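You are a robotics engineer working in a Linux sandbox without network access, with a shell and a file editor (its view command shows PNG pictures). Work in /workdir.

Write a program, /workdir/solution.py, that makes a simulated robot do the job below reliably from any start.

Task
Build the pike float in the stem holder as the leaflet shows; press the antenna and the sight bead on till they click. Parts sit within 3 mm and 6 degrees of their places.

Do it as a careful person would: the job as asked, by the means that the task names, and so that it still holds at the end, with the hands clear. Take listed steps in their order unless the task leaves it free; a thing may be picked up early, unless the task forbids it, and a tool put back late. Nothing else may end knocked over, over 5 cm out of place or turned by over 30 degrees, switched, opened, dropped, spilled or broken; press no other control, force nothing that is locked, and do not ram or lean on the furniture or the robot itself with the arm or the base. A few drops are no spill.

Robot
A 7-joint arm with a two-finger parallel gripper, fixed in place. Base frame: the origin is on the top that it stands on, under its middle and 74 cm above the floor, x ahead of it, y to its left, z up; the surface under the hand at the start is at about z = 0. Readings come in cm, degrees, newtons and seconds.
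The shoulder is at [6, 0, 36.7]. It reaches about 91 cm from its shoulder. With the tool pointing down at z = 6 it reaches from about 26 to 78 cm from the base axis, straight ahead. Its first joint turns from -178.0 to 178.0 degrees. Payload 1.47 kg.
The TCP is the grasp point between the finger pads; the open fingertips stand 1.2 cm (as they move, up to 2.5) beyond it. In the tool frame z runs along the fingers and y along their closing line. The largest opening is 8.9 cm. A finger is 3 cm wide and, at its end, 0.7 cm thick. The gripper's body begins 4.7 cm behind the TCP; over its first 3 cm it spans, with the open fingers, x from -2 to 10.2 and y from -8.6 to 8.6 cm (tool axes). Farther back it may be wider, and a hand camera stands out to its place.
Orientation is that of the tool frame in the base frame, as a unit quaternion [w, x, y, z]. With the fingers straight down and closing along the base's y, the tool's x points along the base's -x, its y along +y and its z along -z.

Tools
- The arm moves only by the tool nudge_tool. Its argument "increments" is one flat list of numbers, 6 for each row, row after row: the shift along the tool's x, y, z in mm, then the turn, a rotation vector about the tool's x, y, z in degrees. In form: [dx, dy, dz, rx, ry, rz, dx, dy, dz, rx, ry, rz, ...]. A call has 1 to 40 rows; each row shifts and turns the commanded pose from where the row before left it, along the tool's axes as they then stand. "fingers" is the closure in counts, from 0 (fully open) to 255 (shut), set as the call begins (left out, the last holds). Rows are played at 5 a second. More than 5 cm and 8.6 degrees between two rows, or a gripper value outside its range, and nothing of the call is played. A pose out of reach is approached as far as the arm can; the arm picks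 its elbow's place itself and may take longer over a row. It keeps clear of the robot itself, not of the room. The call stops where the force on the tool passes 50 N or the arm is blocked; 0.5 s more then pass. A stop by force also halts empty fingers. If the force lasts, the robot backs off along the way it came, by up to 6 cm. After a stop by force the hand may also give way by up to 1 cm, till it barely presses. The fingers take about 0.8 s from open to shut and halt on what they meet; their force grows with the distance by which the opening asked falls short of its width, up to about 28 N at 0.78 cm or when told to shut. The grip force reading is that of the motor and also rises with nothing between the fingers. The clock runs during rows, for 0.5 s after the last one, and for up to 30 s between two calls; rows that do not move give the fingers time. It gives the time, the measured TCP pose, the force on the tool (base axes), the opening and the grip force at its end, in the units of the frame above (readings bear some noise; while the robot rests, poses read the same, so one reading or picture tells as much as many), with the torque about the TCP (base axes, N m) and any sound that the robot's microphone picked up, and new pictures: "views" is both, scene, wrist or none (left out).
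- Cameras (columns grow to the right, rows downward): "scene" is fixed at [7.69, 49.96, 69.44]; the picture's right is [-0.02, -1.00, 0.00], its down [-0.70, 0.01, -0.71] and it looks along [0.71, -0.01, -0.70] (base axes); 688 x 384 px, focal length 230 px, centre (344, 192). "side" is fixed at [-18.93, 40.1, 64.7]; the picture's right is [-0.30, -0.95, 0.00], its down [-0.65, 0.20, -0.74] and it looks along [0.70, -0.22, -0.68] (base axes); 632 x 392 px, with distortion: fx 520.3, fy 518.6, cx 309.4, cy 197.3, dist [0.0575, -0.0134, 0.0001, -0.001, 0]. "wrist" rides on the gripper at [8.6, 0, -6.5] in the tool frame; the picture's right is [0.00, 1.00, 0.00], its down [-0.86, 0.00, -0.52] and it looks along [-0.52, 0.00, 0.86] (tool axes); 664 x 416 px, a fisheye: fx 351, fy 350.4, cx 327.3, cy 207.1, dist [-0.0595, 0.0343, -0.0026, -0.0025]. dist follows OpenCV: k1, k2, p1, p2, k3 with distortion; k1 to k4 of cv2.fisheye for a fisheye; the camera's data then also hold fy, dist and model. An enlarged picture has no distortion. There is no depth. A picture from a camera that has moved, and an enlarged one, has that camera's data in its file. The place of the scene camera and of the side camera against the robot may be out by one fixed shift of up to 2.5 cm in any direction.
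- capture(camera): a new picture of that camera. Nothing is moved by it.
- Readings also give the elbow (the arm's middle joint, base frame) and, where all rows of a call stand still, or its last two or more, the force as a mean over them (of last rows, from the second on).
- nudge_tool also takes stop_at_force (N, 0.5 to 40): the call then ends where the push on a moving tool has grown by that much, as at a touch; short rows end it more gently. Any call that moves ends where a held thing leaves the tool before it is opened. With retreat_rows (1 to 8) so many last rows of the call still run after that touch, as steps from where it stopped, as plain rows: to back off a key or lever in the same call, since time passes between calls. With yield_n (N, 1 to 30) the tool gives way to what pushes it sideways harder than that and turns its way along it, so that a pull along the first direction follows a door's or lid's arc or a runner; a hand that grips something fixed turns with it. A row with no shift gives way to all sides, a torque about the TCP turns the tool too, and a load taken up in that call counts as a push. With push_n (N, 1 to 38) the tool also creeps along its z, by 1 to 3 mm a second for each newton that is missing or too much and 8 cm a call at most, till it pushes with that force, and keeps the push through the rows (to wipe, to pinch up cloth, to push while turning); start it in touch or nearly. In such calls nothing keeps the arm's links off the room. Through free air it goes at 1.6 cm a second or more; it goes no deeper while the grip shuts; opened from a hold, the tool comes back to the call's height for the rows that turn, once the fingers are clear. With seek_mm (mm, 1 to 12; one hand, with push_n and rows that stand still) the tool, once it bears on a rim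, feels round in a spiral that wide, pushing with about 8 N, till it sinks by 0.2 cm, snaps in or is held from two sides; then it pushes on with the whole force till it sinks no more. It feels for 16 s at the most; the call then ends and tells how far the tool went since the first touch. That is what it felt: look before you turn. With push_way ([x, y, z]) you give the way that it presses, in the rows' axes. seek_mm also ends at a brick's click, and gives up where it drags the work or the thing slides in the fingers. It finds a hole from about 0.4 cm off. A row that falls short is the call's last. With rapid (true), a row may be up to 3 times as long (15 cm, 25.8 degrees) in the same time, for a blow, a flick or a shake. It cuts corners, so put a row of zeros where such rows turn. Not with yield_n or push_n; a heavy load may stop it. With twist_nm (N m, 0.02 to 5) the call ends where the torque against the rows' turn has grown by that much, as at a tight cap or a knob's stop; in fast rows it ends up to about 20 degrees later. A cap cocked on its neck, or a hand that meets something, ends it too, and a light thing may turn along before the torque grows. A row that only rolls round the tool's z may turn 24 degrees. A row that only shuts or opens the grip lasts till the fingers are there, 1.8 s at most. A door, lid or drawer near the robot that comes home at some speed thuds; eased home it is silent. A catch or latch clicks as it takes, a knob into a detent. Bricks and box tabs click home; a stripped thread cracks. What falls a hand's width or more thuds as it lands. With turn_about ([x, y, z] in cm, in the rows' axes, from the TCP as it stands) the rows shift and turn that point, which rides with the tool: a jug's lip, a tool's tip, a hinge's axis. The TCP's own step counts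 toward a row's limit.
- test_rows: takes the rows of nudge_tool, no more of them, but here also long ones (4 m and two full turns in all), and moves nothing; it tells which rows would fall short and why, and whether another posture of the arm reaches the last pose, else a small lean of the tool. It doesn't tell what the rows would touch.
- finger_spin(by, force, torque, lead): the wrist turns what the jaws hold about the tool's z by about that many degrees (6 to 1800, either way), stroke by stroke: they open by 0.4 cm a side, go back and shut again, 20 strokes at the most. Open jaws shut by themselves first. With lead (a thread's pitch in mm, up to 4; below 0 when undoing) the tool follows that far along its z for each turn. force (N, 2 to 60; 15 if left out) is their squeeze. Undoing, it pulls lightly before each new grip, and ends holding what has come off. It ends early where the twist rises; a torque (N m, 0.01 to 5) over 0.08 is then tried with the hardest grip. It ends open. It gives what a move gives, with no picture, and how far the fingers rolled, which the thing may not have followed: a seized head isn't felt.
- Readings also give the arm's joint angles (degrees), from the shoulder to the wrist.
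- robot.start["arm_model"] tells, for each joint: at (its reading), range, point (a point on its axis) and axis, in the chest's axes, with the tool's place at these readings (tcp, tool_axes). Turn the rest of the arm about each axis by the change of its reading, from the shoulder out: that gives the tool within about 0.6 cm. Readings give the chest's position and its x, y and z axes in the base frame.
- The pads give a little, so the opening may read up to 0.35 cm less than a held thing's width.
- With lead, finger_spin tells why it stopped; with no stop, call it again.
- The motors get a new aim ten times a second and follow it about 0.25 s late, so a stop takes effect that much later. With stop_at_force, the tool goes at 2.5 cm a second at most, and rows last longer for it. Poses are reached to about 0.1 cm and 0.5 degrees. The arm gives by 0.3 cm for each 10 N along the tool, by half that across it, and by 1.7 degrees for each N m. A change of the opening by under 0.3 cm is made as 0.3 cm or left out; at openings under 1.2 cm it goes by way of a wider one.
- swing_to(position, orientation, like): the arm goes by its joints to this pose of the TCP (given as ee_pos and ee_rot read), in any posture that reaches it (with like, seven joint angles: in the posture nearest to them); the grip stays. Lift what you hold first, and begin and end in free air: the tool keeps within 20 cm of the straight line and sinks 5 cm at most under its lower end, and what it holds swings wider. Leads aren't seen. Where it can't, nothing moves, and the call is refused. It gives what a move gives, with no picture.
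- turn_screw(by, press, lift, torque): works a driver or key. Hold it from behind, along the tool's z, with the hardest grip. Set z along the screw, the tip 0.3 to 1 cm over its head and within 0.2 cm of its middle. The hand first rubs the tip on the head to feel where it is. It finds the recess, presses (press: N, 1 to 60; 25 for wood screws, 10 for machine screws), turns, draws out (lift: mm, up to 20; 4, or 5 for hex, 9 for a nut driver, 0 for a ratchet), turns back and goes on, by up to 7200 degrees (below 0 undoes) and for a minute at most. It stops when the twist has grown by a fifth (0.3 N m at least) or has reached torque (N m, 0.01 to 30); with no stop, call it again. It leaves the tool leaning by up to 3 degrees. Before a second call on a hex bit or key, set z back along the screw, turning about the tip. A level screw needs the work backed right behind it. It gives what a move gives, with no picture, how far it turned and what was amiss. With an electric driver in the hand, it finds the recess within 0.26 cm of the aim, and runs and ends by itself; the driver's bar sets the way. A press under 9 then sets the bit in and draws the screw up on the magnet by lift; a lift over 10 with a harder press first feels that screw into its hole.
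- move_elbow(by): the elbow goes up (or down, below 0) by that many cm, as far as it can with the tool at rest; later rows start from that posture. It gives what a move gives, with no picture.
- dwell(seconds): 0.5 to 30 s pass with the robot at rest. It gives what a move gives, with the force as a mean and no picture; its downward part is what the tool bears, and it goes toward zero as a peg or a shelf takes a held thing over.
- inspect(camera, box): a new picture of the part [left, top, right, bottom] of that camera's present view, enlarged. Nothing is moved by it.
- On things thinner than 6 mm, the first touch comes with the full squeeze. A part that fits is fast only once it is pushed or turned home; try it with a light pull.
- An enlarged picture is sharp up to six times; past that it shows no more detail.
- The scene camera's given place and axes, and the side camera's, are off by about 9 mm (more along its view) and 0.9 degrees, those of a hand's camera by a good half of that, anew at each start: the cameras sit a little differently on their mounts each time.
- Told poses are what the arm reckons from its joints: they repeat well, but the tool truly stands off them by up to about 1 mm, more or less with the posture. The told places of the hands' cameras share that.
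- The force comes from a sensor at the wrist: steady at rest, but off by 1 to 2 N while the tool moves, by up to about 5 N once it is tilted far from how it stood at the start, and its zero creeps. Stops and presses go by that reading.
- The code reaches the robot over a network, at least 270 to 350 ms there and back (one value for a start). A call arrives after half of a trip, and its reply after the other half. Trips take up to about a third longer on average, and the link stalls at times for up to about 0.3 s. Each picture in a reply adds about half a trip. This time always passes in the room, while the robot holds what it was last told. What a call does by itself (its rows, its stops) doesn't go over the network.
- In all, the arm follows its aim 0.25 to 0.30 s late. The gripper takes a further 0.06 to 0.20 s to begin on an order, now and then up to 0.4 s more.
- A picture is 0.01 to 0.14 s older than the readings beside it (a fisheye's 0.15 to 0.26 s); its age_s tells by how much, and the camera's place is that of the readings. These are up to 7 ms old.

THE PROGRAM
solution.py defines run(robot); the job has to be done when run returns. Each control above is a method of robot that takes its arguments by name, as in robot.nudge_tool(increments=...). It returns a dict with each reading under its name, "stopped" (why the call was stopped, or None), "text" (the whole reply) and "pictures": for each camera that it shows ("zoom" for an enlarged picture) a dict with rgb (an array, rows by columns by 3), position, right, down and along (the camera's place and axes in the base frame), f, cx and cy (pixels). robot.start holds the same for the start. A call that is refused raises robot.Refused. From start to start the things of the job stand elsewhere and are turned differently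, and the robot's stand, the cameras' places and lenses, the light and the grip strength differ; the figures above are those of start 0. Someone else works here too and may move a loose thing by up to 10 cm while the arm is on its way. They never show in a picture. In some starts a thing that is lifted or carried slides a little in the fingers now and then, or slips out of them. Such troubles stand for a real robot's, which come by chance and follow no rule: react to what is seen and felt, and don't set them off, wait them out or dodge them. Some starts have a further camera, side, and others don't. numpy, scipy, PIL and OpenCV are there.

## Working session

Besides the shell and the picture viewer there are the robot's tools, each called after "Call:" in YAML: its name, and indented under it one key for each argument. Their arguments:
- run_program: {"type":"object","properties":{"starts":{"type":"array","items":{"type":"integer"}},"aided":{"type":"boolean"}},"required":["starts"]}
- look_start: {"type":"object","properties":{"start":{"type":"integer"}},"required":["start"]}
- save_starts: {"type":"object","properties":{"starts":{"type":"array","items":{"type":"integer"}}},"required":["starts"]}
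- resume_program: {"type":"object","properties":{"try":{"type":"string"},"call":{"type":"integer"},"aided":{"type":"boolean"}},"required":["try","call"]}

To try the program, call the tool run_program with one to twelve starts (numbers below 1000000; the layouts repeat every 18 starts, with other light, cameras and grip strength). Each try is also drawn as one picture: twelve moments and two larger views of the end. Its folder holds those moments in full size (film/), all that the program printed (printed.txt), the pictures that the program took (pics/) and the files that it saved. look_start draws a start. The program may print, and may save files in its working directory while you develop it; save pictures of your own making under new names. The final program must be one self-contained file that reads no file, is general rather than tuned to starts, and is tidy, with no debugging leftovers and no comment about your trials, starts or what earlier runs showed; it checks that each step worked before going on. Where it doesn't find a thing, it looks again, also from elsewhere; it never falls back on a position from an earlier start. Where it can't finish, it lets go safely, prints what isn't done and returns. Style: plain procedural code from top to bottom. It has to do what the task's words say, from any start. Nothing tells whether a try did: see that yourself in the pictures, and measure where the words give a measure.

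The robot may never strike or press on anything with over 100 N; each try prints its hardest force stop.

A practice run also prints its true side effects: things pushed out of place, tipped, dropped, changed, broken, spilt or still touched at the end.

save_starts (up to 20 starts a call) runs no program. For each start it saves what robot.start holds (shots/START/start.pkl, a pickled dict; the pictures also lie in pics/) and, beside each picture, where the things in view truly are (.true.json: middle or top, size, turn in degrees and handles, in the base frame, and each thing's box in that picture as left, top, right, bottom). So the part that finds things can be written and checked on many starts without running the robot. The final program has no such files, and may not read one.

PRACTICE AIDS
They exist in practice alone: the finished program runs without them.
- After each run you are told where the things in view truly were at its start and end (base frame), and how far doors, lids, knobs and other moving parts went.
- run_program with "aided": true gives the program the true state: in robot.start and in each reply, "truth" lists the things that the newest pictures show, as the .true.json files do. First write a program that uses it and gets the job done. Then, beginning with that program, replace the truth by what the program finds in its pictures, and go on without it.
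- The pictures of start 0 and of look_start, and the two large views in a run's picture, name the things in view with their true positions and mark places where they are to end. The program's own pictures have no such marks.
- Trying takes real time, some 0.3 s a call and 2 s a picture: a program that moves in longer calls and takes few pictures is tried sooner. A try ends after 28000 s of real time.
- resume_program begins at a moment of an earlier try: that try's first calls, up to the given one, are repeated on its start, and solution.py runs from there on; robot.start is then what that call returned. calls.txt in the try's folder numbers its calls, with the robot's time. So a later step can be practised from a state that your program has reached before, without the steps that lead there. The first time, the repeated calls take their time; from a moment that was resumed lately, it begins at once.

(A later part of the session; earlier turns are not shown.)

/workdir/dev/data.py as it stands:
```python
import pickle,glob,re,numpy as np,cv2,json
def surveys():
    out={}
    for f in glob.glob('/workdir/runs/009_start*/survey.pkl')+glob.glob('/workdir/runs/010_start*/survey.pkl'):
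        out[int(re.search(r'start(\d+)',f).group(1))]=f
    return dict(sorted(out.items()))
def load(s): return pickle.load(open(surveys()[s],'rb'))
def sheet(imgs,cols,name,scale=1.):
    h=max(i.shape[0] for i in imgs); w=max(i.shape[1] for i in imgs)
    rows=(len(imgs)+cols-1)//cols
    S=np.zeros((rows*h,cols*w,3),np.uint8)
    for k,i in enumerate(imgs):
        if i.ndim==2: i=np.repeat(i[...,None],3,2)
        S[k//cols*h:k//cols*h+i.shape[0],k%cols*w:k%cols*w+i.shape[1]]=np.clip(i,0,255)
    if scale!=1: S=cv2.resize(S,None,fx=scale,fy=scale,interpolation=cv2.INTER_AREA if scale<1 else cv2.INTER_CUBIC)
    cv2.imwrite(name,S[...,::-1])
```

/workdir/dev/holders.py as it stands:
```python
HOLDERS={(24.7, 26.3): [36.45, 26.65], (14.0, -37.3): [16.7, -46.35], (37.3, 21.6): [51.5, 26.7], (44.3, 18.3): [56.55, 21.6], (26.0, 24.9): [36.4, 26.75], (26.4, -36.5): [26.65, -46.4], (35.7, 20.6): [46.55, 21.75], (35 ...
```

```bash
cd /workdir/dev; cat p5_room.py p6_job.py
```

```text
# ---------------------------------------------------------------- keeping clear of things

def height_map(leaving_out):
    """How high things stand on the bench, but for one part."""
    grid = world["grid"]

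    def distance(point):
        return level_distance(grid, point)

    def add(footprint, top):
        heights[footprint] = np.maximum(heights[footprint], top)

    levels = np.cumprod(world["solid"], axis=0).sum(0)
    heights = np.array([0] + LEVELS[1:] + LEVELS[-1:])[levels]
    poses = [(part, world["poses"][part["name"]]) for part in PARTS[world["built"]:] if part["name"] in world["poses"]]
    for part, (centre, _) in poses:
        if part is leaving_out:
            heights[distance(centre) < min(extent(part), 3.3) + 0.9] = 0
    slope = np.minimum(1 + 2.9 * CELL * cv2.distanceTransform(world["bulky"], cv2.DIST_L2, 5), 26.5)
    heights = np.where(world["bulky"], slope, heights)
    add(distance(world["holder"]) > WORK_RADIUS + 2, np.inf)
    add(distance(world["holder"]) < 4.0, HOLDER_TOP)
    if "board" in world:
        block, peg = world["board"]
        length, width = np.moveaxis((grid - block) @ turn([0, 0, bearing(peg - block)]), 2, 0)[:2]
        add((abs(length - 8) < 11.4) & (abs(width) < 4.1), BOARD_TOP)
        add((abs(length) < 2.1) & (abs(width) < 2.1), 3.4)
        add((abs(abs(length - 12) - 4) < 0.4) & (abs(width) < 0.4), 4.0)
    for part, (centre, axis) in poses + [(part, seated_pose(part)) for part in PARTS[:world["built"]]]:
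        for radius, height in part["profile"] if part is not leaving_out else []:
            point = centre + height * axis
            add(distance(point) < radius + 0.1, point[2] + radius * np.hypot(axis[0], axis[1]))
    return heights


def map_room(leaving_out=None, floor=0.0):
    """Notes, for each half cm of height, how far each place is from anything that reaches up there."""
    heights = height_map(leaving_out)
    layers = [(heights > max(level, floor + 0.3)).astype(np.uint8) for level in np.arange(-0.5, 28, 0.5)]
    world["room"] = CELL * np.clip([cv2.distanceTransform(1 - layer, cv2.DIST_L2, 5)
                                    - cv2.distanceTransform(layer, cv2.DIST_L2, 5) for layer in layers], -99, 99)


def room(points):
    """The least distance of any of the points from an obstacle; below zero inside one."""
    cells = np.round((points - world["grid"][0, 0]) / [CELL, CELL, 0.5]).astype(int).reshape(-1, 3)
    x, y, z = np.clip(cells, 0, [MAP_CELLS - 1, MAP_CELLS - 1, len(world["room"]) - 1]).T
    return world["room"][z, x, y].min()


def box_points(x, y, z, spacing):
    sides = [np.linspace(low, high, int(abs(high - low) / spacing) + 2) for low, high in (x, y, z)]
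    return np.stack(np.meshgrid(*sides), -1).reshape(-1, 3)


def hand_points(opening):
    """Points that fill the fingers, and points that fill the rest of the hand, in the tool's axes."""
    half, tip = opening / 2, fingertip(opening)
    finger = np.vstack([box_points((-1.5, 1.5), (half, half + 0.7), (tip, tip - 2.3), 0.8),
                        box_points((-1.5, 1.5), (half, half + 1.6), (tip - 2.3, -2), 1.2)])
    body = [box_points((-1.6, 1.6), (-half - 4.2, half + 4.2), (-2, -4.7), 1.8),
            box_points((-4, 4), (-6.5, 6.5), (-5.5, -11), 2.5),
            box_points((2, 10.4), (-2, 2), (-4.7, -10), 2.5),
            box_points((-7.5, 5), (-5, 5), (-11, -28), 4)]
    return np.vstack([finger, finger * [1, -1, 1]]), np.vstack(body)


def crowding(hand, positions, axes):
    """A cost that grows as the hand, at any of the positions, comes near things or the bench."""
    fingers, body = (np.array(positions)[:, None] + points @ axes.T for points in hand)
    tightness = np.maximum([1.0 - room(fingers), 2.0 - room(body), 2.0 - body[..., 2].min()], 0)
    return np.sum(tightness ** 2 * [12, 3, 3])


def reachable(position, axes):
    """Whether the arm can take this pose and rise from it to the height at which it travels."""
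    return all(posture(point, axes) is not None for point in (position, at_height(position, TRAVEL_HEIGHT)))


def cheapest(options):
    """Of options (cost, position, axes, ...), the cheapest reachable one, or None."""
    return next((option for option in sorted(options, key=lambda option: option[0]) if reachable(*option[1:3])), None)


# ---------------------------------------------------------------- finding and taking a part

def look_at(robot, point, reach):
    """Enlarged pictures of a point from two sides that give a free sight of it."""
    options, views = [], []
    for yaw in range(0, 360, 15):
        for short, pitch in [(10, 0), (17, 18), (25, 25)]:
            position, axes = at_height(point - short * heading(yaw), TRAVEL_HEIGHT), tool_axes(yaw, pitch)
            lens = position + axes @ camera["lens"]["position"]
            sight = room(np.linspace(point, lens, 40)[5:])
            cost = 0.1 * pitch - 3 * min(sight, 2.5) - 0.3 * min(room(at_height(lens, 22)), 12)
            if level_distance(np.array([lens, position - 25 * axes[:, 2]]), world["holder"]).max() < WORK_RADIUS - 5:
                options.append((cost + 0.03 * np.linalg.norm(lens - now["position"]), position, axes, yaw))
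    rise(robot)
    while len(views) < 2 and (option := cheapest(options)):
        _, position, axes, yaw = option
        options = [other for other in options if abs(wrapped(other[3] - yaw)) > 50]
        if swing(robot, position, axes):
            carve(capture(robot))
            views.append(zoom(robot, point, reach))
    return views


def failures_at(point):
    """The tool's axes in each of the failed tries to take the present part at this place."""
    return [axes for centre, axes in world["failures"] if np.linalg.norm(centre - point) < 1]


def find(robot, part, least=0.55):
    """Looks closely at the places where the part seems to be. Returns its likeliest pose, or None."""
    map_room(part)
    found = None
    for spot in world["spots"][part["name"]]:
        views = look_at(robot, at_height(spot, min(part["height"] / 2, 5)), extent(part) + 2.5)
        if len(views) < 2:
            continue
        centre, axis, score = match_resting(part, views, spot)
        rivals = [shape for shape in LOOKALIKES if shape is not part] if part is STEEL_RING or part is COLLAR else []
        trust = score - 0.07 * len(failures_at(centre))
        if trust > least and all(match_resting(rival, views, centre)[2] < score for rival in rivals):
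            least, found = trust, (centre, axis)
            world["poses"][part["name"]] = found
            if trust > 0.75:
                break
    return found


def upright_pitch(held_axis):
    """The tool's pitch at which a held part stands upright."""
    return bearing([-held_axis[2], -held_axis[0]])


def can_mount(part, held):
    """Whether the hand can hold the part upright, with the fingers not far below it."""
    pitch = upright_pitch(held[1])
    fingers = hand_points(grip_width(part))[0]
    return -94 < pitch < 30 and np.min((fingers - along(part, held, 0)) @ held[1]) > -1


def plan_grasp(part, centre, axis):
    """The best way to take a resting part, or None: its cost, the tool's position and axes, the opening,
    the part's pose in the hand, and whether the hand would touch something else."""
    floor = centre[2] - rest_height(part, axis)
    floor = floor if floor > 0.5 else 0
    map_room(part, floor)
    width, point, options = grip_width(part), along(part, (centre, axis), part["grip"]), []
    yaws = range(0, 360, 10) if abs(axis[2]) > 0.97 else bearing(axis) + np.array([0, 180])
    for slack in (1.4, 0.7):
        hand = hand_points(width + slack)
        for yaw in yaws:
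            for pitch in (0, 12, -12, 24, -24, -36, -48):
                axes = tool_axes(yaw, pitch)
                corner = np.clip(pitch / 20, -1, 1) * (point[2] - floor < 1.6)
                depth = (point[2] - floor - 0.17 - abs(axes[2, 0]) * (1.5 - abs(corner))) / -axes[2, 2]
                if depth < 0.05:
                    continue
                position = point - axes @ [corner, 0, fingertip(width) - min(depth, 1.2)]
                held = (centre - position) @ axes, axis @ axes
                if part.get("reversible") and not -130 < upright_pitch(held[1]) < 50:
                    held = held[0], -held[1]
                tightness = crowding(hand, position - np.outer([0, 3.5, 7], axes[:, 2]), axes)
                cost = tightness + (slack < 1) + 0.002 * abs(wrapped(yaw - bearing(point - arm["base"]) - 180))
                cost += 0.08 * abs(upright_pitch(held[1])) if can_mount(part, held) else 20 - 0.3 * pitch
                cost += sum(5 * max(np.trace(tried.T @ axes) - 2, 0) for tried in failures_at(centre))
                options.append((cost, position, axes, width + slack, held, tightness > 12))
    return cheapest(options)


def holding(part):
    return abs(now["opening"] - grip_width(part) + 0.05) < 0.3


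def let_go(robot):
    set_fingers(robot, now["opening"] + 1.2)
    feel(robot, -3 * now["axes"][:, 2])
    rise(robot)
    set_fingers(robot, FULL_OPENING)


def take(robot, part, plan):
    """Picks the part up, after a last look from close by. Returns its pose in the hand, or None."""
    _, position, axes, opening, held, _ = plan
    centre, axis = world["poses"][part["name"]]
    set_fingers(robot, opening)
    if travel(robot, position - 7 * axes[:, 2], axes):
        view = zoom(robot, centre, extent(part) + 1.2)
        seen, _, score = match(part, [view], [(centre, axis)], square_grid(0.6, 7), LEVEL_SHIFT)
        position = position + at_height(seen - centre, 0)
        if score > 0.3 and feel(robot, position - axes[:, 2] - now["position"]):
            bring(robot, np.zeros(3), position - axes[:, 2])
            if feel(robot, position - now["position"], 0.15) or np.linalg.norm(position - now["position"]) < 0.25:
                set_fingers(robot, 0)
                view = zoom(robot, seen, extent(part) + 1.2)
                gripped = match(part, [view], [(seen, axis)], square_grid(0.15, 3), LEVEL_SHIFT)
                held = ((gripped[0] if gripped[2] > 0.3 else seen) - now["position"]) @ now["axes"] * [1, 0, 1], held[1]
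                if holding(part) and feel(robot, 4 * UP) and holding(part):
                    return held
    world["failures"].append((centre, axes))
    let_go(robot)
    return None


def lay_down(robot, part, held):
    """Lays the held part on a free patch of the bench, as near to upright as the hand can turn it."""
    pitch = upright_pitch(held[1])
    pitch = np.clip(pitch - 360 * (pitch > 130), -60, 24)
    map_room(part)
    hand, options, descent = hand_points(now["opening"] + 1.2), [], None
    for spot in at_height(world["holder"], 0) + square_grid(27, 19).reshape(-1, 3):
        for yaw in range(0, 360, 30) if room(spot) > 4 and level_distance(spot, world["holder"]) < 28 else []:
            axes = tool_axes(yaw, pitch)
            position = spot + UP * rest_height(part, axes @ held[1]) - axes @ held[0]
            position[2] = max(position[2], -np.min(hand[0] @ axes[2]), 1.3 - np.min(hand[1] @ axes[2]))
            cost = crowding(hand, [position], axes) - min(room(spot), 10)
            options.append((cost + 0.2 * abs(level_distance(spot, arm["base"]) - 52), position, axes, spot))
    while holding(part) and (option := cheapest(options)):
        _, position, axes, spot = option
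        options = [other for other in options if level_distance(other[3], spot) > 8]
        if travel(robot, position + UP, axes):
            world["spots"][part["name"]], descent = [spot], 1.4
            break
    if holding(part):
        feel(robot, -(descent or now["position"][2]) * UP, 0.1)
    let_go(robot)


def move_aside(robot, part):
    pose = find(robot, part)
    plan = pose and plan_grasp(part, *pose)
    held = plan and take(robot, part, plan)
    if held:
        lay_down(robot, part, held)


def neighbour(part):
    """A loose part that lies right beside this one, or None."""
    poses = world["poses"]
    gaps = [(np.linalg.norm(poses[other["name"]][0] - poses[part["name"]][0]) - other["radius"] - part["radius"], other)
            for other in PARTS[world["built"] + 1:] if other["name"] in poses]
    gap, other = min(gaps, key=lambda entry: entry[0], default=(np.inf, None))
    return other if gap < 2 else None


# ---------------------------------------------------------------- putting a part on

def receiver(part):
    """The shape that the part goes onto or into, and the height of that shape's top."""
    if part is STEM:
        return HOLE, HOLDER_TOP
    if part is BEAD:
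        return ANTENNA, ANTENNA["seat"] + ANTENNA["height"]
    return STEM_TIP, STEM["seat"] + STEM["height"]


def inspect_held(robot, part, held):
    """The part's pose in the hand, measured anew if it has plainly slid between the fingers."""
    centre, axis = now["position"] + now["axes"] @ held[0], now["axes"] @ held[1]
    views = [zoom(robot, centre, extent(part) + 1.2)]
    offsets = square_grid(0.9, 13) @ now["axes"].T[[0, 2, 1]]
    still = match(part, views, [(centre, axis)], square_grid(0.15, 3), LEVEL_SHIFT)
    slid = match(part, views, [(centre, axis)], offsets, [1, 1, 1, 6])
    if slid[2] < 0.4 or np.linalg.norm(still[0] - centre) < 0.12 and still[2] > slid[2] - 0.2:
        return held
    return (slid[0] - now["position"]) @ now["axes"], slid[1] @ now["axes"]


def viewing_places(part, held, target, axes):
    """Two positions of the loaded hand from which the camera sees the target past the fingers."""
    ahead = held[0][2] + rest_height(part, -held[1]) + 4.5
    places = [target - axes @ [3, side, ahead] for side in (-4, 4)]
    lowest = HOLDER_TOP + 3.5 - (axes @ along(part, held, 0))[2]
    return [at_height(place, max(place[2], lowest)) for place in places]


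def plan_mount(part, held, target):
    """The tool's axes that hold the part upright and keep the hand clearest at the holder, or None."""
    map_room(part)
    body, options = hand_points(now["opening"] + 1.2)[1], []
    for turned in range(30, 331, 15):
        axes = tool_axes(bearing(target - arm["base"]) + turned, upright_pitch(held[1]))
        position, places = target - axes @ along(part, held, 0), viewing_places(part, held, target, axes)
        postures = [posture(place, axes) for place in places + [position, position - 4 * UP]]
        if all(joints is not None for joints in postures) and reachable(places[0], axes):
            cost = crowding((body, body), places + [position], axes) + 0.01 * abs(turned - 180)
            options.append((cost + 0.2 * max(max(joints[3] for joints in postures) - 145, 0), position, axes))
    option = cheapest(options)
    return option and option[2]


def thread(robot, part, held, target):
    """Sets the part's underside on the target, trying places around it until the part slides on."""
    mouth = along(part, held, 0)
    around_it = [0.18 * heading(angle) for angle in range(0, 360, 60)] + [0.36 * heading(angle) for angle in range(0, 360, 30)]
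    for offset in [np.zeros(3)] + around_it:
        bring(robot, mouth, target + offset + 0.4 * UP)
        feel(robot, -1.1 * UP, 0.1)
        if not holding(part):
            return False
        depth = target[2] - (now["position"] + now["axes"] @ mouth)[2]
        if depth > 0.45:
            return True
        nudge(robot, UP * (depth + 0.5))
    return False


def mount(robot, part, held):
    """Puts the held part on the float and lets go. Tells whether it got that far."""
    shape, top = receiver(part)
    target = at_height(world["holder"], top)
    axes = plan_mount(part, held, target)
    if axes is None:
        return False
    first, second = viewing_places(part, held, target, axes)
    if not travel(robot, first, axes) or not holding(part):
        return False
    views = [zoom(robot, target, shape["height"] + 2)]
    if not feel(robot, second - now["position"], 1.0):
        return False
    views.append(zoom(robot, target, shape["height"] + 2))
    pose = target - UP * shape["height"] / 2, UP
    *pose, score = match(shape, views, [pose], square_grid(1.2, 25), [1, 1, 0.05, 1])
    if score > 0.4:
        target = along(shape, pose, shape["height"])
    held = inspect_held(robot, part, held)
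    above = target - axes @ along(part, held, 0) + 1.5 * UP
    if above[2] > now["position"][2]:
        nudge(robot, at_height(now["position"], above[2]) - now["position"])
    feel(robot, at_height(above, now["position"][2]) - now["position"], 1.0)
    feel(robot, above - now["position"])
    if not thread(robot, part, held, target):
        return False
    lowest = part["seat"] - 0.4 - (axes @ along(part, held, 0))[2]
    feel(robot, UP * (max(lowest, STEM["seat"] + STEM["height"] - 4.2) - now["position"][2]), 0.15)
    let_go(robot)
    return True


def on_float(robot, part):
    """Looks for the part on the float. Returns its pose there, or None."""
    map_room(part)
    seat, axis = seated_pose(part)
    views = look_at(robot, seat, extent(part) + 2)
    if not views:
        return None
    centre, axis, score = match(part, views, [(seat, axis)], square_grid(0.8, 9), [1, 1, 1, 2])
    return (centre, axis) if score > 0.33 and abs(centre[2] - seat[2]) < 0.35 else None


def press(robot):
    """Presses straight down, harder step by step, until there is a click; then takes the load off."""
    start, given = now["position"], np.zeros(3)
    while not now["clicked"] and np.linalg.norm(now["force"]) < 42 and given[2] > -6:
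        shift = at_height(0.8 * (start - now["position"]), -0.25)
        given += shift
        if not nudge(robot, shift):
            return
    nudge(robot, -given)


def press_home(robot, part, pose):
    """Presses the part on with the fingertips, shut round the antenna's pin to keep it straight.

    Tells whether it clicked.
    """
    height, opening = part["press"]
    for turned in (180, 120, 240, 150):
        if now["clicked"] or pose is None:
            break
        touch = along(part, pose, height) + UP * fingertip(opening)
        set_fingers(robot, opening)
        if travel(robot, touch + 1.3 * UP, tool_axes(bearing(touch - arm["base"]) + turned)):
            bring(robot, np.zeros(3), touch + 1.3 * UP)
            if not feel(robot, -1.9 * UP, 0.1) and abs(now["position"][2] - touch[2]) < 0.45:
                nudge(robot, -0.15 * UP)
                set_fingers(robot, 0)
                press(robot)
        let_go(robot)
        pose = on_float(robot, part)
    return now["clicked"] and pose is not None


def add_part(robot, part):
    """Finds, takes and mounts one part, starting over where a step fails. Tells whether it is on."""
    world["failures"], now["clicked"] = [], False
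    laid_down = False
    for attempt in range(10):
        if attempt and not laid_down:
            survey_again(robot, part, attempt)
        pose = find(robot, part, 0.55 if attempt or part is STEM else 0.7)
        plan = pose and plan_grasp(part, *pose)
        if plan and plan[-1] and attempt < 4 and neighbour(part):
            move_aside(robot, neighbour(part))
            laid_down = False
            continue
        held = plan and take(robot, part, plan)
        mounted = held and can_mount(part, held) and mount(robot, part, held)
        laid_down = held and not mounted and holding(part)
        if laid_down:
            lay_down(robot, part, held)
        elif held and not mounted:
            let_go(robot)
        if (mounted or attempt and not pose) and (pose := on_float(robot, part)):
            return "press" not in part or press_home(robot, part, pose)
    return False


def run(robot):
    note(robot.start)
    learn_arm(robot.start)
    learn_camera(robot.start)
    world.clear()
    world["built"] = 0
    if find_holder(robot):
        build(robot)
    rise(robot)
    if world["built"] < len(PARTS):
        print("Not put on:", ", ".join(part["name"] for part in PARTS[world["built"]:]))


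def build(robot):
    while world["built"] < len(PARTS) and add_part(robot, PARTS[world["built"]]):
        world["built"] += 1
```

```bash
cd /workdir/dev; cat hook.py mk.sh mkx.sh lg.sh x0.py rv.py; ls /workdir /workdir/tries 2>/dev/null | head -80
```

```text
# ================================================================ DEV HOOK
import pickle as _pk, time as _tm, traceback as _tb
_LOG = open("log.txt", "w"); _DEPTH = [0]; _TRUTH = {}; _CALL = [0]; _CLOCK = [0.0]; _REC = []
np.set_printoptions(suppress=True, precision=2, linewidth=200)
def _log(*a):
    _LOG.write("%4d %6.1f " % (_CALL[0], _CLOCK[0]) + "  " * _DEPTH[0] + " ".join(str(x) for x in a) + "\n"); _LOG.flush()
def _fmt(x):
    if isinstance(x, dict): return x.get("name", "view" if "rgb" in x else "shape")
    if isinstance(x, np.ndarray):
        if x.shape == (3, 3):
            return "R(yaw %.0f pitch %.1f)" % (bearing(x[:, 1]) - 90, bearing([-x[2, 2], -x[2, 0]]))
        return str(x) if x.size <= 12 else "arr%s" % (x.shape,)
    if isinstance(x, (list, tuple)): return "(" + ", ".join(_fmt(y) for y in x[:6]) + ")"
    if isinstance(x, (float, np.floating)): return "%.2f" % x
    if isinstance(x, _Proxy): return ""
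    return str(x)
def _true(part):
    t = _TRUTH.get("float stem" if part is STEM else part.get("name"))
    return "" if t is None else "TRUE %s tilt %s" % (t["centre"], t.get("tilt"))
class _Proxy:
    def __init__(s, r): s._r = r; s.start = r.start; s.Refused = r.Refused
    def __getattr__(s, name):
        f = getattr(s._r, name)
        def g(**k):
            _CALL[0] += 1
            try: r = f(**k)
            except s._r.Refused as e:
                _log("REFUSED", name, e); raise
            _CLOCK[0] = r.get("clock", _CLOCK[0])
            for t in r.get("truth", []) or []: _TRUTH[t["name"]] = t
            if "ee_pos" in r:
                heard = [l for l in r["text"].split("\n") if not l.startswith(("clock", "ee_", "ft_force", "moment", "opening", "finger_force", "joint angles", "elbow", "joints allow", "chest", "mean force", "stopped"))]
                _log("-", name[:5], r["ee_pos"], "F", r["ft_force"], "op", r["opening"], ("STOP " + r["stopped"][:90]) if r["stopped"] else "", [h[:90] for h in heard] or "")
            return r
        return g
def _wrap(name, show=True):
    f = globals()[name]
    def g(*a, **k):
        t = _tm.process_time()
        if name == "add_part": _pk.dump(({k: v for k, v in world.items() if k not in ("room", "grid")}, camera, arm), open("state_%d_%04d.pkl" % (world["built"], _CALL[0]), "wb"))
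        if show: _log(">", name, *[_fmt(x) for x in a])
        _DEPTH[0] += 1
        try: r = f(*a, **k)
        finally: _DEPTH[0] -= 1
        part = next((x for x in a if isinstance(x, dict) and "name" in x), None)
        _log("<", name, "" if show else _fmt(a[0]) if a else "", _fmt(r), _true(part) if part else "", "cpu %.1f" % (_tm.process_time() - t))
        if name == "match" and "model" not in a[1][0] or name == "match" and a[1][0].get("model") != "fisheye":
            if a[0] is not HOLE or len(a[1]) > 1:
                ims = []
                for v in a[1]:
                    im = v["rgb"].copy(); P, _ = outline(a[0], r[1], eye(v) - r[0])
                    for u in np.clip(project(v, r[0] + P), -999, 9999): cv2.circle(im, tuple(int(x * 16) for x in u), 20, (0, 255, 255), -1, cv2.LINE_AA, 4)
                    ims.append(cv2.resize(im, (400, 400), interpolation=cv2.INTER_AREA))
                im = np.hstack(ims); cv2.putText(im, "%d %s %.2f" % (_CALL[0], _fmt(a[0]), r[2]), (4, 18), 0, 0.6, (255, 255, 255), 2)
                _REC.append(0); cv2.imwrite("m_%04d_%03d.jpg" % (_CALL[0], len(_REC)), im[..., ::-1])
        if name == "map_bench":
            for p in PARTS[world["built"]:]: _log("  spots", p["name"], _fmt([s[:2] for s in world["spots"][p["name"]]]), _fmt(world["poses"].get(p["name"])), _true(p))
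        if name in ("inspect_held", "take") and r and part:
            t = _TRUTH.get("float stem" if part is STEM else part["name"])
            if t: _log("  inhand err", (np.array(t["centre"]) - now["position"]) @ now["axes"] - r[0], "tilt", t.get("tilt"), "est %.0f" % np.degrees(np.arccos((now["axes"] @ r[1])[2])))
        if name == "calibrate": _log("  mount", camera["mount"])
        if name in ("find", "take", "mount", "on_float") and not r: print(_CALL[0], name, "failed", part["name"])
        return r
    globals()[name] = g
for _n in "find_holder study_holder survey_again find take lay_down mount thread press on_float press_home add_part inspect_held".split(): _wrap(_n)
for _n in "match calibrate holder_spot map_bench plan_grasp plan_mount".split(): _wrap(_n, False)
_develop = develop
_VIEWS = []
def develop(view, tool):
    _VIEWS.append((_CALL[0], {k: v for k, v in view.items() if k != "rgb"}, cv2.imencode(".png", view["rgb"])[1], tool, now["position"], dict(_TRUTH)))
    return _develop(view, tool)
_run = run
def run(robot):
    for t in robot.start.get("truth", []) or []: _TRUTH[t["name"]] = t
    try: _run(_Proxy(robot))
    except Exception:
        _log(_tb.format_exc()); print(_tb.format_exc()[-1200:])
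    finally:
        _pk.dump((_VIEWS, {k: camera.get(k) for k in ("mount", "bench")}, world.get("holder")), open("views.pkl", "wb"))
        print("built", world.get("built"), "calls", _CALL[0], "clock", _CLOCK[0], "cpu %.0f" % _tm.process_time())

def _restore(robot, path):
    w, c, a = _pk.load(open(path, "rb"))
    world.update(w, grid=bench_grid(w["holder"])); camera.update(c); arm.update(a)
    note(robot.dwell(seconds=0.5))
#!/bin/bash
cd /workdir/dev
cat p1_head.py p2_move.py p3_see.py p4_survey.py p5_room.py p6_job.py > ../solution.py
if [ "$1" != final ]; then cat hook.py >> ../solution.py; fi
python3 -c "import ast;ast.parse(open('/workdir/solution.py').read())" && wc -l ../solution.py
#!/bin/bash
# mkx.sh experiment.py : builds solution.py with the experiment's _run
cd /workdir/dev
cat p1_head.py p2_move.py p3_see.py p4_survey.py p5_room.py p6_job.py hook.py $1 > ../solution.py
python3 -c "import ast;ast.parse(open('/workdir/solution.py').read())" && wc -l ../solution.py
#!/bin/bash
# lg.sh run from to
awk -v a=$2 -v b=$3 '$1>=a && $1<=b' /workdir/runs/$1/log.txt | grep -v "> \(find\|take\|add_p\|on_f\|insp\|mount\|thread\|lay_d\)" | sed 's/ cpu [0-9.]*$//; s/the force on the tool changed by as much.*/touch/; s/   */ /g' | cut -c1-${4:-170}

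def _setup(robot, start):
    s0 = _pk.load(open("/workdir/shots/%d/start.pkl" % start, "rb"))
    note(s0); learn_arm(s0); learn_camera(s0)
    note(robot.dwell(seconds=0.5))
def _tr(*names):
    _log("   TRUTH", [(n[:6], _TRUTH[n]["centre"], _TRUTH[n].get("tilt")) for n in names if n in _TRUTH])
def xpress(robot, limit=42, step=0.25):
    start, given = now["position"], np.zeros(3)
    while not now["clicked"] and np.linalg.norm(now["force"]) < limit and given[2] > -4:
        shift = at_height(0.8 * (start - now["position"]), -step)
        given += shift
        nudge(robot, shift); _tr("float stem", "lime antenna", "red sight bead")
    nudge(robot, -given)
exec(open('/workdir/dev/off.py').read())
def runviews(d):
    V,cam,H=pickle.load(open(d+'/views.pkl','rb'))
    camera.update(cam); world['holder']=H
    return V
def dv(e):
    call,meta,png,tool,pos,T=e
    return develop(dict(meta,rgb=cv2.imdecode(png,1)),tool)
def logcalls(d,pat): return [(int(l.split()[0]),l) for l in open(d+'/log.txt') if pat in l]
/workdir:
dev
pics
runs
shots
solution.py
start0
```

```bash
cd /workdir/dev; ls ../runs | tail -20; cat off.py; ./lg.sh 019_start4 380 600 150 | grep -v " - nudge\| - swing"
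```

```text
011_start30
011_start32
012_start10
013_start1
013_start12
013_start14
013_start3
013_start4
013_start9
014_start9
015_start9
016_start9
017_start14
018_start1
019_start1
019_start13
019_start2
019_start3
019_start4
019_start5
from data import *
exec(''.join(open(f'/workdir/dev/{f}.py').read() for f in ('p1_head','p2_move','p3_see','p4_survey','p5_room','p6_job')))
import time
np.set_printoptions(suppress=True,linewidth=200,precision=2)
from holders import HOLDERS
NAMES=dict(zip([p['name'] for p in PARTS],['float stem']+[p['name'] for p in PARTS[1:]]))
def closes(s):
    out,T,H=pickle.load(open(glob.glob(f'/workdir/runs/011_start{s}/close.pkl')[0],'rb'))
    camera.update(mount=np.zeros(6),bench=None)
    for tag,v,P in out: develop(v,v['tool'])
    return out,T,H
def draw(part,v,c,a,im=None):
    im=v['rgb'].copy() if im is None else im; P,n=outline(part,a,eye(v)-c)
    for u in project(v,c+P): cv2.circle(im,tuple(int(x*16) for x in u),16,(0,255,255),-1,cv2.LINE_AA,4)
    return im
DBG=[]
def old(s):
    v,T,H=load(s); H=np.array(HOLDERS[tuple(T['float stem']['centre'][:2])])
    camera.update(mount=np.zeros(6),bench=None)
    vs=[develop(pic,R) for pic,p,R,_ in v]
    return vs,T,H
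def dist(sp,c): return ' '.join('%.0f:%.2f'%(d,x) for d,x in zip(np.linalg.norm(sp[:3,:2]-c[:2],axis=1),DBG))
 380 848.0 < match white collar ([31.86 26.65 0.94], [-0.08 0.99 -0.11], 0.54) TRUE [17.0, 36.2, 0.5] tilt 0
 386 855.1 < match white collar ([16.89 36.26 0.51], [-0. -0. 1.], 0.87) TRUE [17.0, 36.2, 0.5] tilt 0
 386 855.1 < match small steel ring ([16.87 36.26 0.5 ], [-0. 0. 1.], 0.70) TRUE [36.5, 26.7, 3.7] tilt 0
 386 855.1 < match shape ([16.6 36.52 0.41], [-0. 0. 1.], 0.19) 
 386 855.1 < find ([16.89 36.26 0.51], [-0. -0. 1.]) TRUE [17.0, 36.2, 0.5] tilt 0
 386 855.1 < plan_grasp white collar (0.01, [16.89 36.26 2.72], R(yaw -110 pitch -0.0), 2.80, ([0. 0. 2.21], [-0. 0. -1.]), False) TRUE [17.0, 36.2, 0
 390 870.9 < match white collar ([16.93 36.22 0.51], [-0. -0. 1.], 0.91) TRUE [17.0, 36.2, 0.5] tilt 0
 394 878.7 < match white collar ([16.93 36.23 0.51], [-0. -0. 1.], 0.31) TRUE [17.0, 36.2, 0.5] tilt 0
 395 882.0 < take ([ 0.05 -0. 2.2 ], [-0. 0. -1.]) TRUE [16.9, 36.2, 4.5] tilt 0
 395 882.0 inhand err [-0.03 -0.01 0.01] tilt 0 est 0
 395 882.0 < plan_mount white collar R(yaw -139 pitch 0.0) TRUE [16.9, 36.2, 4.5] tilt 0
 401 896.0 < match shape ([36.51 26.67 15.38], [0. 0. 1.], 0.64) 
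 402 896.0 < match white collar ([31.57 27.72 20.87], [0. 0. 1.], 0.43) TRUE [31.6, 27.7, 20.9] tilt 0
 402 896.0 < match white collar ([31.44 27.63 20.71], [ 0.02 -0. 1. ], 0.44) TRUE [31.6, 27.7, 20.9] tilt 0
 402 896.0 < inspect_held ([ 0.05 -0. 2.2 ], [-0. 0. -1.]) TRUE [31.6, 27.7, 20.9] tilt 0
 402 896.0 inhand err [-0.04 0.06 -0.03] tilt 0 est 0
 406 907.0 < thread True TRUE [36.5, 26.6, 15.6] tilt 0
 411 917.4 < mount True TRUE [36.6, 26.6, 14.3] tilt 0
 417 924.7 < match white collar ([36.53 26.69 14.31], [ 0.01 -0. 1. ], 0.33) TRUE [36.6, 26.6, 14.3] tilt 0
 417 924.7 < on_float None TRUE [36.6, 26.6, 14.3] tilt 0
 417 924.7 > survey_again white collar 1
 433 952.3 < match white collar ([31.93 26.55 2.07], [-0.97 0.05 -0.25], 0.74) TRUE [36.6, 26.6, 14.3] tilt 0
 433 952.3 < match lime antenna ([27.75 40.93 3.55], [-0. 0. 1.], 0.85) TRUE [27.8, 40.8, 3.8] tilt 0
 433 952.3 < match red sight bead ([56.15 37.64 0.8 ], [ 0. -0. 1.], 0.90) TRUE [56.2, 37.6, 1.0] tilt 0
 433 952.3 < map_bench (view, view, view, view, view, view) None 
 433 952.3 spots white collar ([32.1 26.86], [40.85 27.11]) ([31.93 26.55 2.07], [-0.97 0.05 -0.25]) TRUE [36.6, 26.6, 14.3] tilt 0
 433 952.3 spots lime antenna ([27.85 40.86]) ([27.75 40.93 3.55], [-0. 0. 1.]) TRUE [27.8, 40.8, 3.8] tilt 0
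 433 952.3 spots red sight bead ([55.6 37.36]) ([56.15 37.64 0.8 ], [ 0. -0. 1.]) TRUE [56.2, 37.6, 1.0] tilt 0
 433 952.3 < survey_again None TRUE [36.6, 26.6, 14.3] tilt 0
 439 971.2 < match white collar ([31.83 27.24 0.24], [0.9 0.01 0.43], 0.47) TRUE [36.6, 26.6, 14.3] tilt 0
 445 982.1 < match white collar ([41.02 26.33 0.03], [ 0.93 0.01 -0.37], 0.55) TRUE [36.6, 26.6, 14.3] tilt 0
 445 982.1 < match small steel ring ([40.96 26.2 -0.17], [ 0. -0. 1.], 0.34) TRUE [36.5, 26.7, 3.7] tilt 0
 445 982.1 < match shape ([40.61 26.14 1.29], [-0. -0. 1.], 0.15) 
 445 982.1 < find ([41.02 26.33 0.03], [ 0.93 0.01 -0.37]) TRUE [36.6, 26.6, 14.3] tilt 0
 445 982.1 < plan_grasp white collar None TRUE [36.6, 26.6, 14.3] tilt 0
 445 982.1 > survey_again white collar 2
 461 1011.4 < match white collar ([41.01 26.08 1.71], [-0.02 1. 0.01], 0.61) TRUE [36.6, 26.6, 14.3] tilt 0
 461 1011.4 < match lime antenna ([27.72 40.9 3.61], [-0. -0. 1.], 0.82) TRUE [27.8, 40.8, 3.8] tilt 0
 461 1011.4 < match red sight bead ([56.17 37.65 0.73], [-0. 0. 1.], 0.79) TRUE [56.2, 37.6, 1.0] tilt 0
 461 1011.4 < map_bench (view, view, view, view, view, view) None 
 461 1011.4 spots white collar ([40.85 26.61], [32.1 26.61]) ([41.01 26.08 1.71], [-0.02 1. 0.01]) TRUE [36.6, 26.6, 14.3] tilt 0
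 461 1011.4 spots lime antenna ([27.85 40.86]) ([27.72 40.9 3.61], [-0. -0. 1.]) TRUE [27.8, 40.8, 3.8] tilt 0
 461 1011.4 spots red sight bead ([55.85 37.36]) ([56.17 37.65 0.73], [-0. 0. 1.]) TRUE [56.2, 37.6, 1.0] tilt 0
 461 1011.4 < survey_again None TRUE [36.6, 26.6, 14.3] tilt 0
 467 1029.3 < match white collar ([41.08 27.22 0.21], [-0.9 0.01 0.43], 0.56) TRUE [36.6, 26.6, 14.3] tilt 0
 467 1029.3 < match small steel ring ([41.52 25.99 1.59], [-0.01 1. 0. ], 0.27) TRUE [36.5, 26.7, 3.7] tilt 0
 467 1029.3 < match shape ([40.87 26.92 0.54], [ 0. -0. 1.], 0.12) 
 473 1038.4 < match white collar ([31.82 27.24 0.23], [0.9 0.02 0.43], 0.47) TRUE [36.6, 26.6, 14.3] tilt 0
 473 1038.4 < find ([41.08 27.22 0.21], [-0.9 0.01 0.43]) TRUE [36.6, 26.6, 14.3] tilt 0
 473 1038.4 < plan_grasp white collar None TRUE [36.6, 26.6, 14.3] tilt 0
 473 1038.4 > survey_again white collar 3
 489 1072.3 < match white collar ([41.05 26.48 2.34], [ 0.95 0.08 -0.29], 0.73) TRUE [36.6, 26.6, 14.3] tilt 0
 489 1072.3 < match lime antenna ([27.7 40.94 3.53], [ 0. -0. 1.], 0.82) TRUE [27.8, 40.8, 3.8] tilt 0
 489 1072.3 < match red sight bead ([56.18 37.67 0.6 ], [-0. -0. 1.], 0.93) TRUE [56.2, 37.6, 1.0] tilt 0
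 489 1072.3 < map_bench (view, view, view, view, view, view) None 
 489 1072.3 spots white collar ([40.85 26.61], [31.85 26.61]) ([41.05 26.48 2.34], [ 0.95 0.08 -0.29]) TRUE [36.6, 26.6, 14.3] tilt 0
 489 1072.3 spots lime antenna ([27.85 40.86]) ([27.7 40.94 3.53], [ 0. -0. 1.]) TRUE [27.8, 40.8, 3.8] tilt 0
 489 1072.3 spots red sight bead ([55.85 37.36]) ([56.18 37.67 0.6 ], [-0. -0. 1.]) TRUE [56.2, 37.6, 1.0] tilt 0
 489 1072.3 < survey_again None TRUE [36.6, 26.6, 14.3] tilt 0
 495 1090.2 < match white collar ([40.95 27.14 0.36], [-0.8 0.59 0.07], 0.35) TRUE [36.6, 26.6, 14.3] tilt 0
 502 1099.9 < match white collar ([31.83 27.2 0.25], [0.91 0. 0.42], 0.62) TRUE [36.6, 26.6, 14.3] tilt 0
 502 1099.9 < match small steel ring ([31.79 25.88 0.85], [-0.01 0.99 0.15], 0.40) TRUE [36.5, 26.7, 3.7] tilt 0
 502 1099.9 < match shape ([32.02 27.11 0.86], [-0. 0. 1.], 0.10) 
 502 1099.9 < find ([31.83 27.2 0.25], [0.91 0. 0.42]) TRUE [36.6, 26.6, 14.3] tilt 0
 502 1099.9 < plan_grasp white collar (84.05, [31.83 27.2 2.72], R(yaw -180 pitch -0.0), 2.80, ([0. 0. 2.47], [ 0.91 -0. -0.42]), True) TRUE [36.6, 26
 507 1119.2 < match white collar ([32.02 26.59 0.25], [0.91 0. 0.42], 0.00) TRUE [36.6, 26.6, 14.3] tilt 0
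 511 1127.0 < take None TRUE [36.6, 26.6, 14.3] tilt 0
 511 1127.0 > survey_again white collar 4
 531 1158.0 < match white collar ([31.95 26.42 2.09], [-0.91 0.42 -0.03], 0.80) TRUE [36.6, 26.6, 14.3] tilt 0
 531 1158.0 < match lime antenna ([27.75 40.9 3.65], [ 0. -0. 1.], 0.84) TRUE [27.8, 40.8, 3.8] tilt 0
 531 1158.0 < match red sight bead ([56.24 37.63 0.7 ], [-0. 0. 1.], 0.92) TRUE [56.2, 37.6, 1.0] tilt 0
 531 1158.0 < map_bench (view, view, view, view, view, view) None 
 531 1158.0 spots white collar ([31.85 26.61], [40.85 26.61]) ([31.95 26.42 2.09], [-0.91 0.42 -0.03]) TRUE [36.6, 26.6, 14.3] tilt 0
 531 1158.0 spots lime antenna ([27.85 40.86]) ([27.75 40.9 3.65], [ 0. -0. 1.]) TRUE [27.8, 40.8, 3.8] tilt 0
 531 1158.0 spots red sight bead ([55.6 37.36]) ([56.24 37.63 0.7 ], [-0. 0. 1.]) TRUE [56.2, 37.6, 1.0] tilt 0
 531 1158.0 < survey_again None TRUE [36.6, 26.6, 14.3] tilt 0
 537 1176.8 < match white collar ([31.82 27.24 0.31], [ 0.9 -0. 0.44], 0.47) TRUE [36.6, 26.6, 14.3] tilt 0
 543 1187.7 < match white collar ([41.05 27.24 0.05], [ 0.92 0.01 -0.38], 0.59) TRUE [36.6, 26.6, 14.3] tilt 0
 543 1187.7 < match small steel ring ([40.28 28.58 -0.09], [0.02 0.87 0.49], 0.44) TRUE [36.5, 26.7, 3.7] tilt 0
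 543 1187.7 < match shape ([40.71 26.2 0.81], [-0. 0. 1.], 0.16) 
 543 1187.7 < find ([41.05 27.24 0.05], [ 0.92 0.01 -0.38]) TRUE [36.6, 26.6, 14.3] tilt 0
 543 1187.7 < plan_grasp white collar None TRUE [36.6, 26.6, 14.3] tilt 0
 543 1187.7 > survey_again white collar 5
 563 1221.3 < match white collar ([41.03 26.13 -0.29], [-0.11 0.98 0.18], 0.63) TRUE [36.6, 26.6, 14.3] tilt 0
 563 1221.3 < match lime antenna ([27.73 41.04 3.46], [-0. -0. 1.], 0.81) TRUE [27.8, 40.8, 3.8] tilt 0
 563 1221.3 < match red sight bead ([56.19 37.67 0.74], [-0. -0. 1.], 0.90) TRUE [56.2, 37.6, 1.0] tilt 0
 563 1221.3 < map_bench (view, view, view, view, view, view) None 
 563 1221.3 spots white collar ([40.85 26.61], [32.1 26.36]) ([41.03 26.13 -0.29], [-0.11 0.98 0.18]) TRUE [36.6, 26.6, 14.3] tilt 0
 563 1221.3 spots lime antenna ([27.85 40.86]) ([27.73 41.04 3.46], [-0. -0. 1.]) TRUE [27.8, 40.8, 3.8] tilt 0
 563 1221.3 spots red sight bead ([55.85 37.36]) ([56.19 37.67 0.74], [-0. -0. 1.]) TRUE [56.2, 37.6, 1.0] tilt 0
 563 1221.3 < survey_again None TRUE [36.6, 26.6, 14.3] tilt 0
 569 1238.9 < match white collar ([41.05 27.2 0.29], [-0.82 0.57 0.03], 0.34) TRUE [36.6, 26.6, 14.3] tilt 0
 575 1247.1 < match white collar ([31.84 27.22 0.22], [ 0.93 -0.01 0.37], 0.48) TRUE [36.6, 26.6, 14.3] tilt 0
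 575 1247.1 < find None TRUE [36.6, 26.6, 14.3] tilt 0
 581 1258.4 < match white collar ([36.53 26.69 14.26], [0.01 0. 1. ], 0.45) TRUE [36.6, 26.6, 14.3] tilt 0
 581 1258.4 < on_float ([36.53 26.69 14.26], [0.01 0. 1. ]) TRUE [36.6, 26.6, 14.3] tilt 0
 581 1258.4 < add_part True TRUE [36.6, 26.6, 14.3] tilt 0
 587 1271.5 < match lime antenna ([27.8 40.83 3.84], [-0. 0. 1.], 0.88) TRUE [27.8, 40.8, 3.8] tilt 0
 587 1271.5 < find ([27.8 40.83 3.84], [-0. 0. 1.]) TRUE [27.8, 40.8, 3.8] tilt 0
 587 1271.5 < plan_grasp lime antenna (0.09, [27.8 40.83 5.97], R(yaw -160 pitch -0.0), 2.60, ([0. 0. 2.13], [-0. -0. -1.]), False) TRUE [27.8, 40.8, 
 591 1288.2 < match lime antenna ([27.77 40.82 3.84], [-0. 0. 1.], 0.92) TRUE [27.8, 40.8, 3.8] tilt 0
 599 1300.5 < match lime antenna ([27.76 40.87 3.84], [-0. 0. 1.], 0.39) TRUE [27.8, 40.9, 3.8] tilt 1
 600 1303.7 < take ([ 0.07 -0. 2.16], [-0. -0. -1.]) TRUE [27.8, 40.9, 7.9] tilt 0
 600 1303.7 inhand err [ 0.05 -0.03 -0.01] tilt 0 est 0
 600 1303.7 < plan_mount lime antenna R(yaw -139 pitch 0.1) TRUE [27.8, 40.9, 7.9] tilt 0
```

```bash
cd /workdir/dev; cat data.py | head -40; ls ../runs/019_start4 | grep "m_041\|m_058\|m_0445\|m_0502"; grep -h "on_float" ../runs/019_start*/log.txt -B1 | grep "match" | awk '{print $5,$6,$7, $(NF-10),$(NF-9),$(NF-8)}' | head -5; for r in ../runs/019_start*; do grep -B1 "< on_float" $r/log.txt | grep match | sed 's/.*< match \([a-z ]*\) (.*\], \([0-9.]*\)).*/\1 \2/' | tr '\n' ';'; echo; done
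```

```text
import pickle,glob,re,numpy as np,cv2,json
def surveys():
    out={}
    for f in glob.glob('/workdir/runs/009_start*/survey.pkl')+glob.glob('/workdir/runs/010_start*/survey.pkl'):
        out[int(re.search(r'start(\d+)',f).group(1))]=f
    return dict(sorted(out.items()))
def load(s): return pickle.load(open(surveys()[s],'rb'))
def sheet(imgs,cols,name,scale=1.):
    h=max(i.shape[0] for i in imgs); w=max(i.shape[1] for i in imgs)
    rows=(len(imgs)+cols-1)//cols
    S=np.zeros((rows*h,cols*w,3),np.uint8)
    for k,i in enumerate(imgs):
        if i.ndim==2: i=np.repeat(i[...,None],3,2)
        S[k//cols*h:k//cols*h+i.shape[0],k%cols*w:k%cols*w+i.shape[1]]=np.clip(i,0,255)
    if scale!=1: S=cv2.resize(S,None,fx=scale,fy=scale,interpolation=cv2.INTER_AREA if scale<1 else cv2.INTER_CUBIC)
    cv2.imwrite(name,S[...,::-1])
m_0417_067.jpg
m_0445_069.jpg
m_0445_070.jpg
m_0445_071.jpg
m_0502_077.jpg
m_0502_078.jpg
m_0502_079.jpg
m_0581_087.jpg
m_0587_088.jpg
stem ([ 16.77 0. 1.], 0.60)
small steel ring -0. 1.], 0.82)
large brass ring 0. 1.], 0.83)
balsa belly ([ -0. 1.], 0.85)
black band ([ 1. ], 0.91)
stem 0.60;small steel ring 0.82;large brass ring 0.83;balsa belly 0.85;black band 0.91;orange crown 0.84;white collar 0.55;lime antenna 0.94;lime antenna 0.81;red sight bead 0.91;red sight bead 0.93;
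stem 0.63;small steel ring 0.85;large brass ring 0.83;balsa belly 0.80;black band 0.92;orange crown 0.86;white collar 0.79;lime antenna 0.91;lime antenna 0.89;red sight bead 0.94;red sight bead 0.94;
stem 0.65;small steel ring 0.87;large brass ring 0.79;balsa belly 0.65;black band 0.91;orange crown 0.87;white collar 0.54;lime antenna 0.94;lime antenna 0.93;red sight bead 0.00;red sight bead 0.98;red sight bead 0.97;
stem 0.57;small steel ring 0.83;large brass ring 0.79;balsa belly 0.86;black band 0.89;orange crown 0.84;white collar 0.57;lime antenna 0.80;lime antenna 0.92;red sight bead 0.98;red sight bead 0.92;
stem 0.66;small steel ring 0.83;large brass ring 0.81;balsa belly 0.84;black band 0.85;orange crown 0.84;white collar 0.33;white collar 0.45;lime antenna 0.92;lime antenna 0.79;red sight bead 0.93;red sight bead 0.90;
stem 0.00;stem 0.01;stem 0.00;stem 0.06;stem 0.06;stem 0.01;stem 0.01;stem 0.00;stem 0.01;
```

```bash
cd /workdir/dev; cat > mm.py <<'E'
import sys,glob,cv2,numpy as np
# mm.py run pattern...
r=sys.argv[1]; fs=[]
for p in sys.argv[2:]: fs+=sorted(glob.glob(f'/workdir/runs/{r}/m_{int(p):04d}_*.jpg'))[:1]
ims=[cv2.imread(f) for f in fs]
ims=[np.pad(i,((0,0),(0,800-i.shape[1]),(0,0))) if i.shape[1]<800 else i[:,:800] for i in ims]
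if len(ims)%2: ims.append(ims[0]*0)
cv2.imwrite('/workdir/dev/a.png',np.vstack([np.hstack(ims[i:i+2]) for i in range(0,len(ims),2)]))
E
python3 mm.py 019_start4 417 581 445 502
```

```text
(no output)
```

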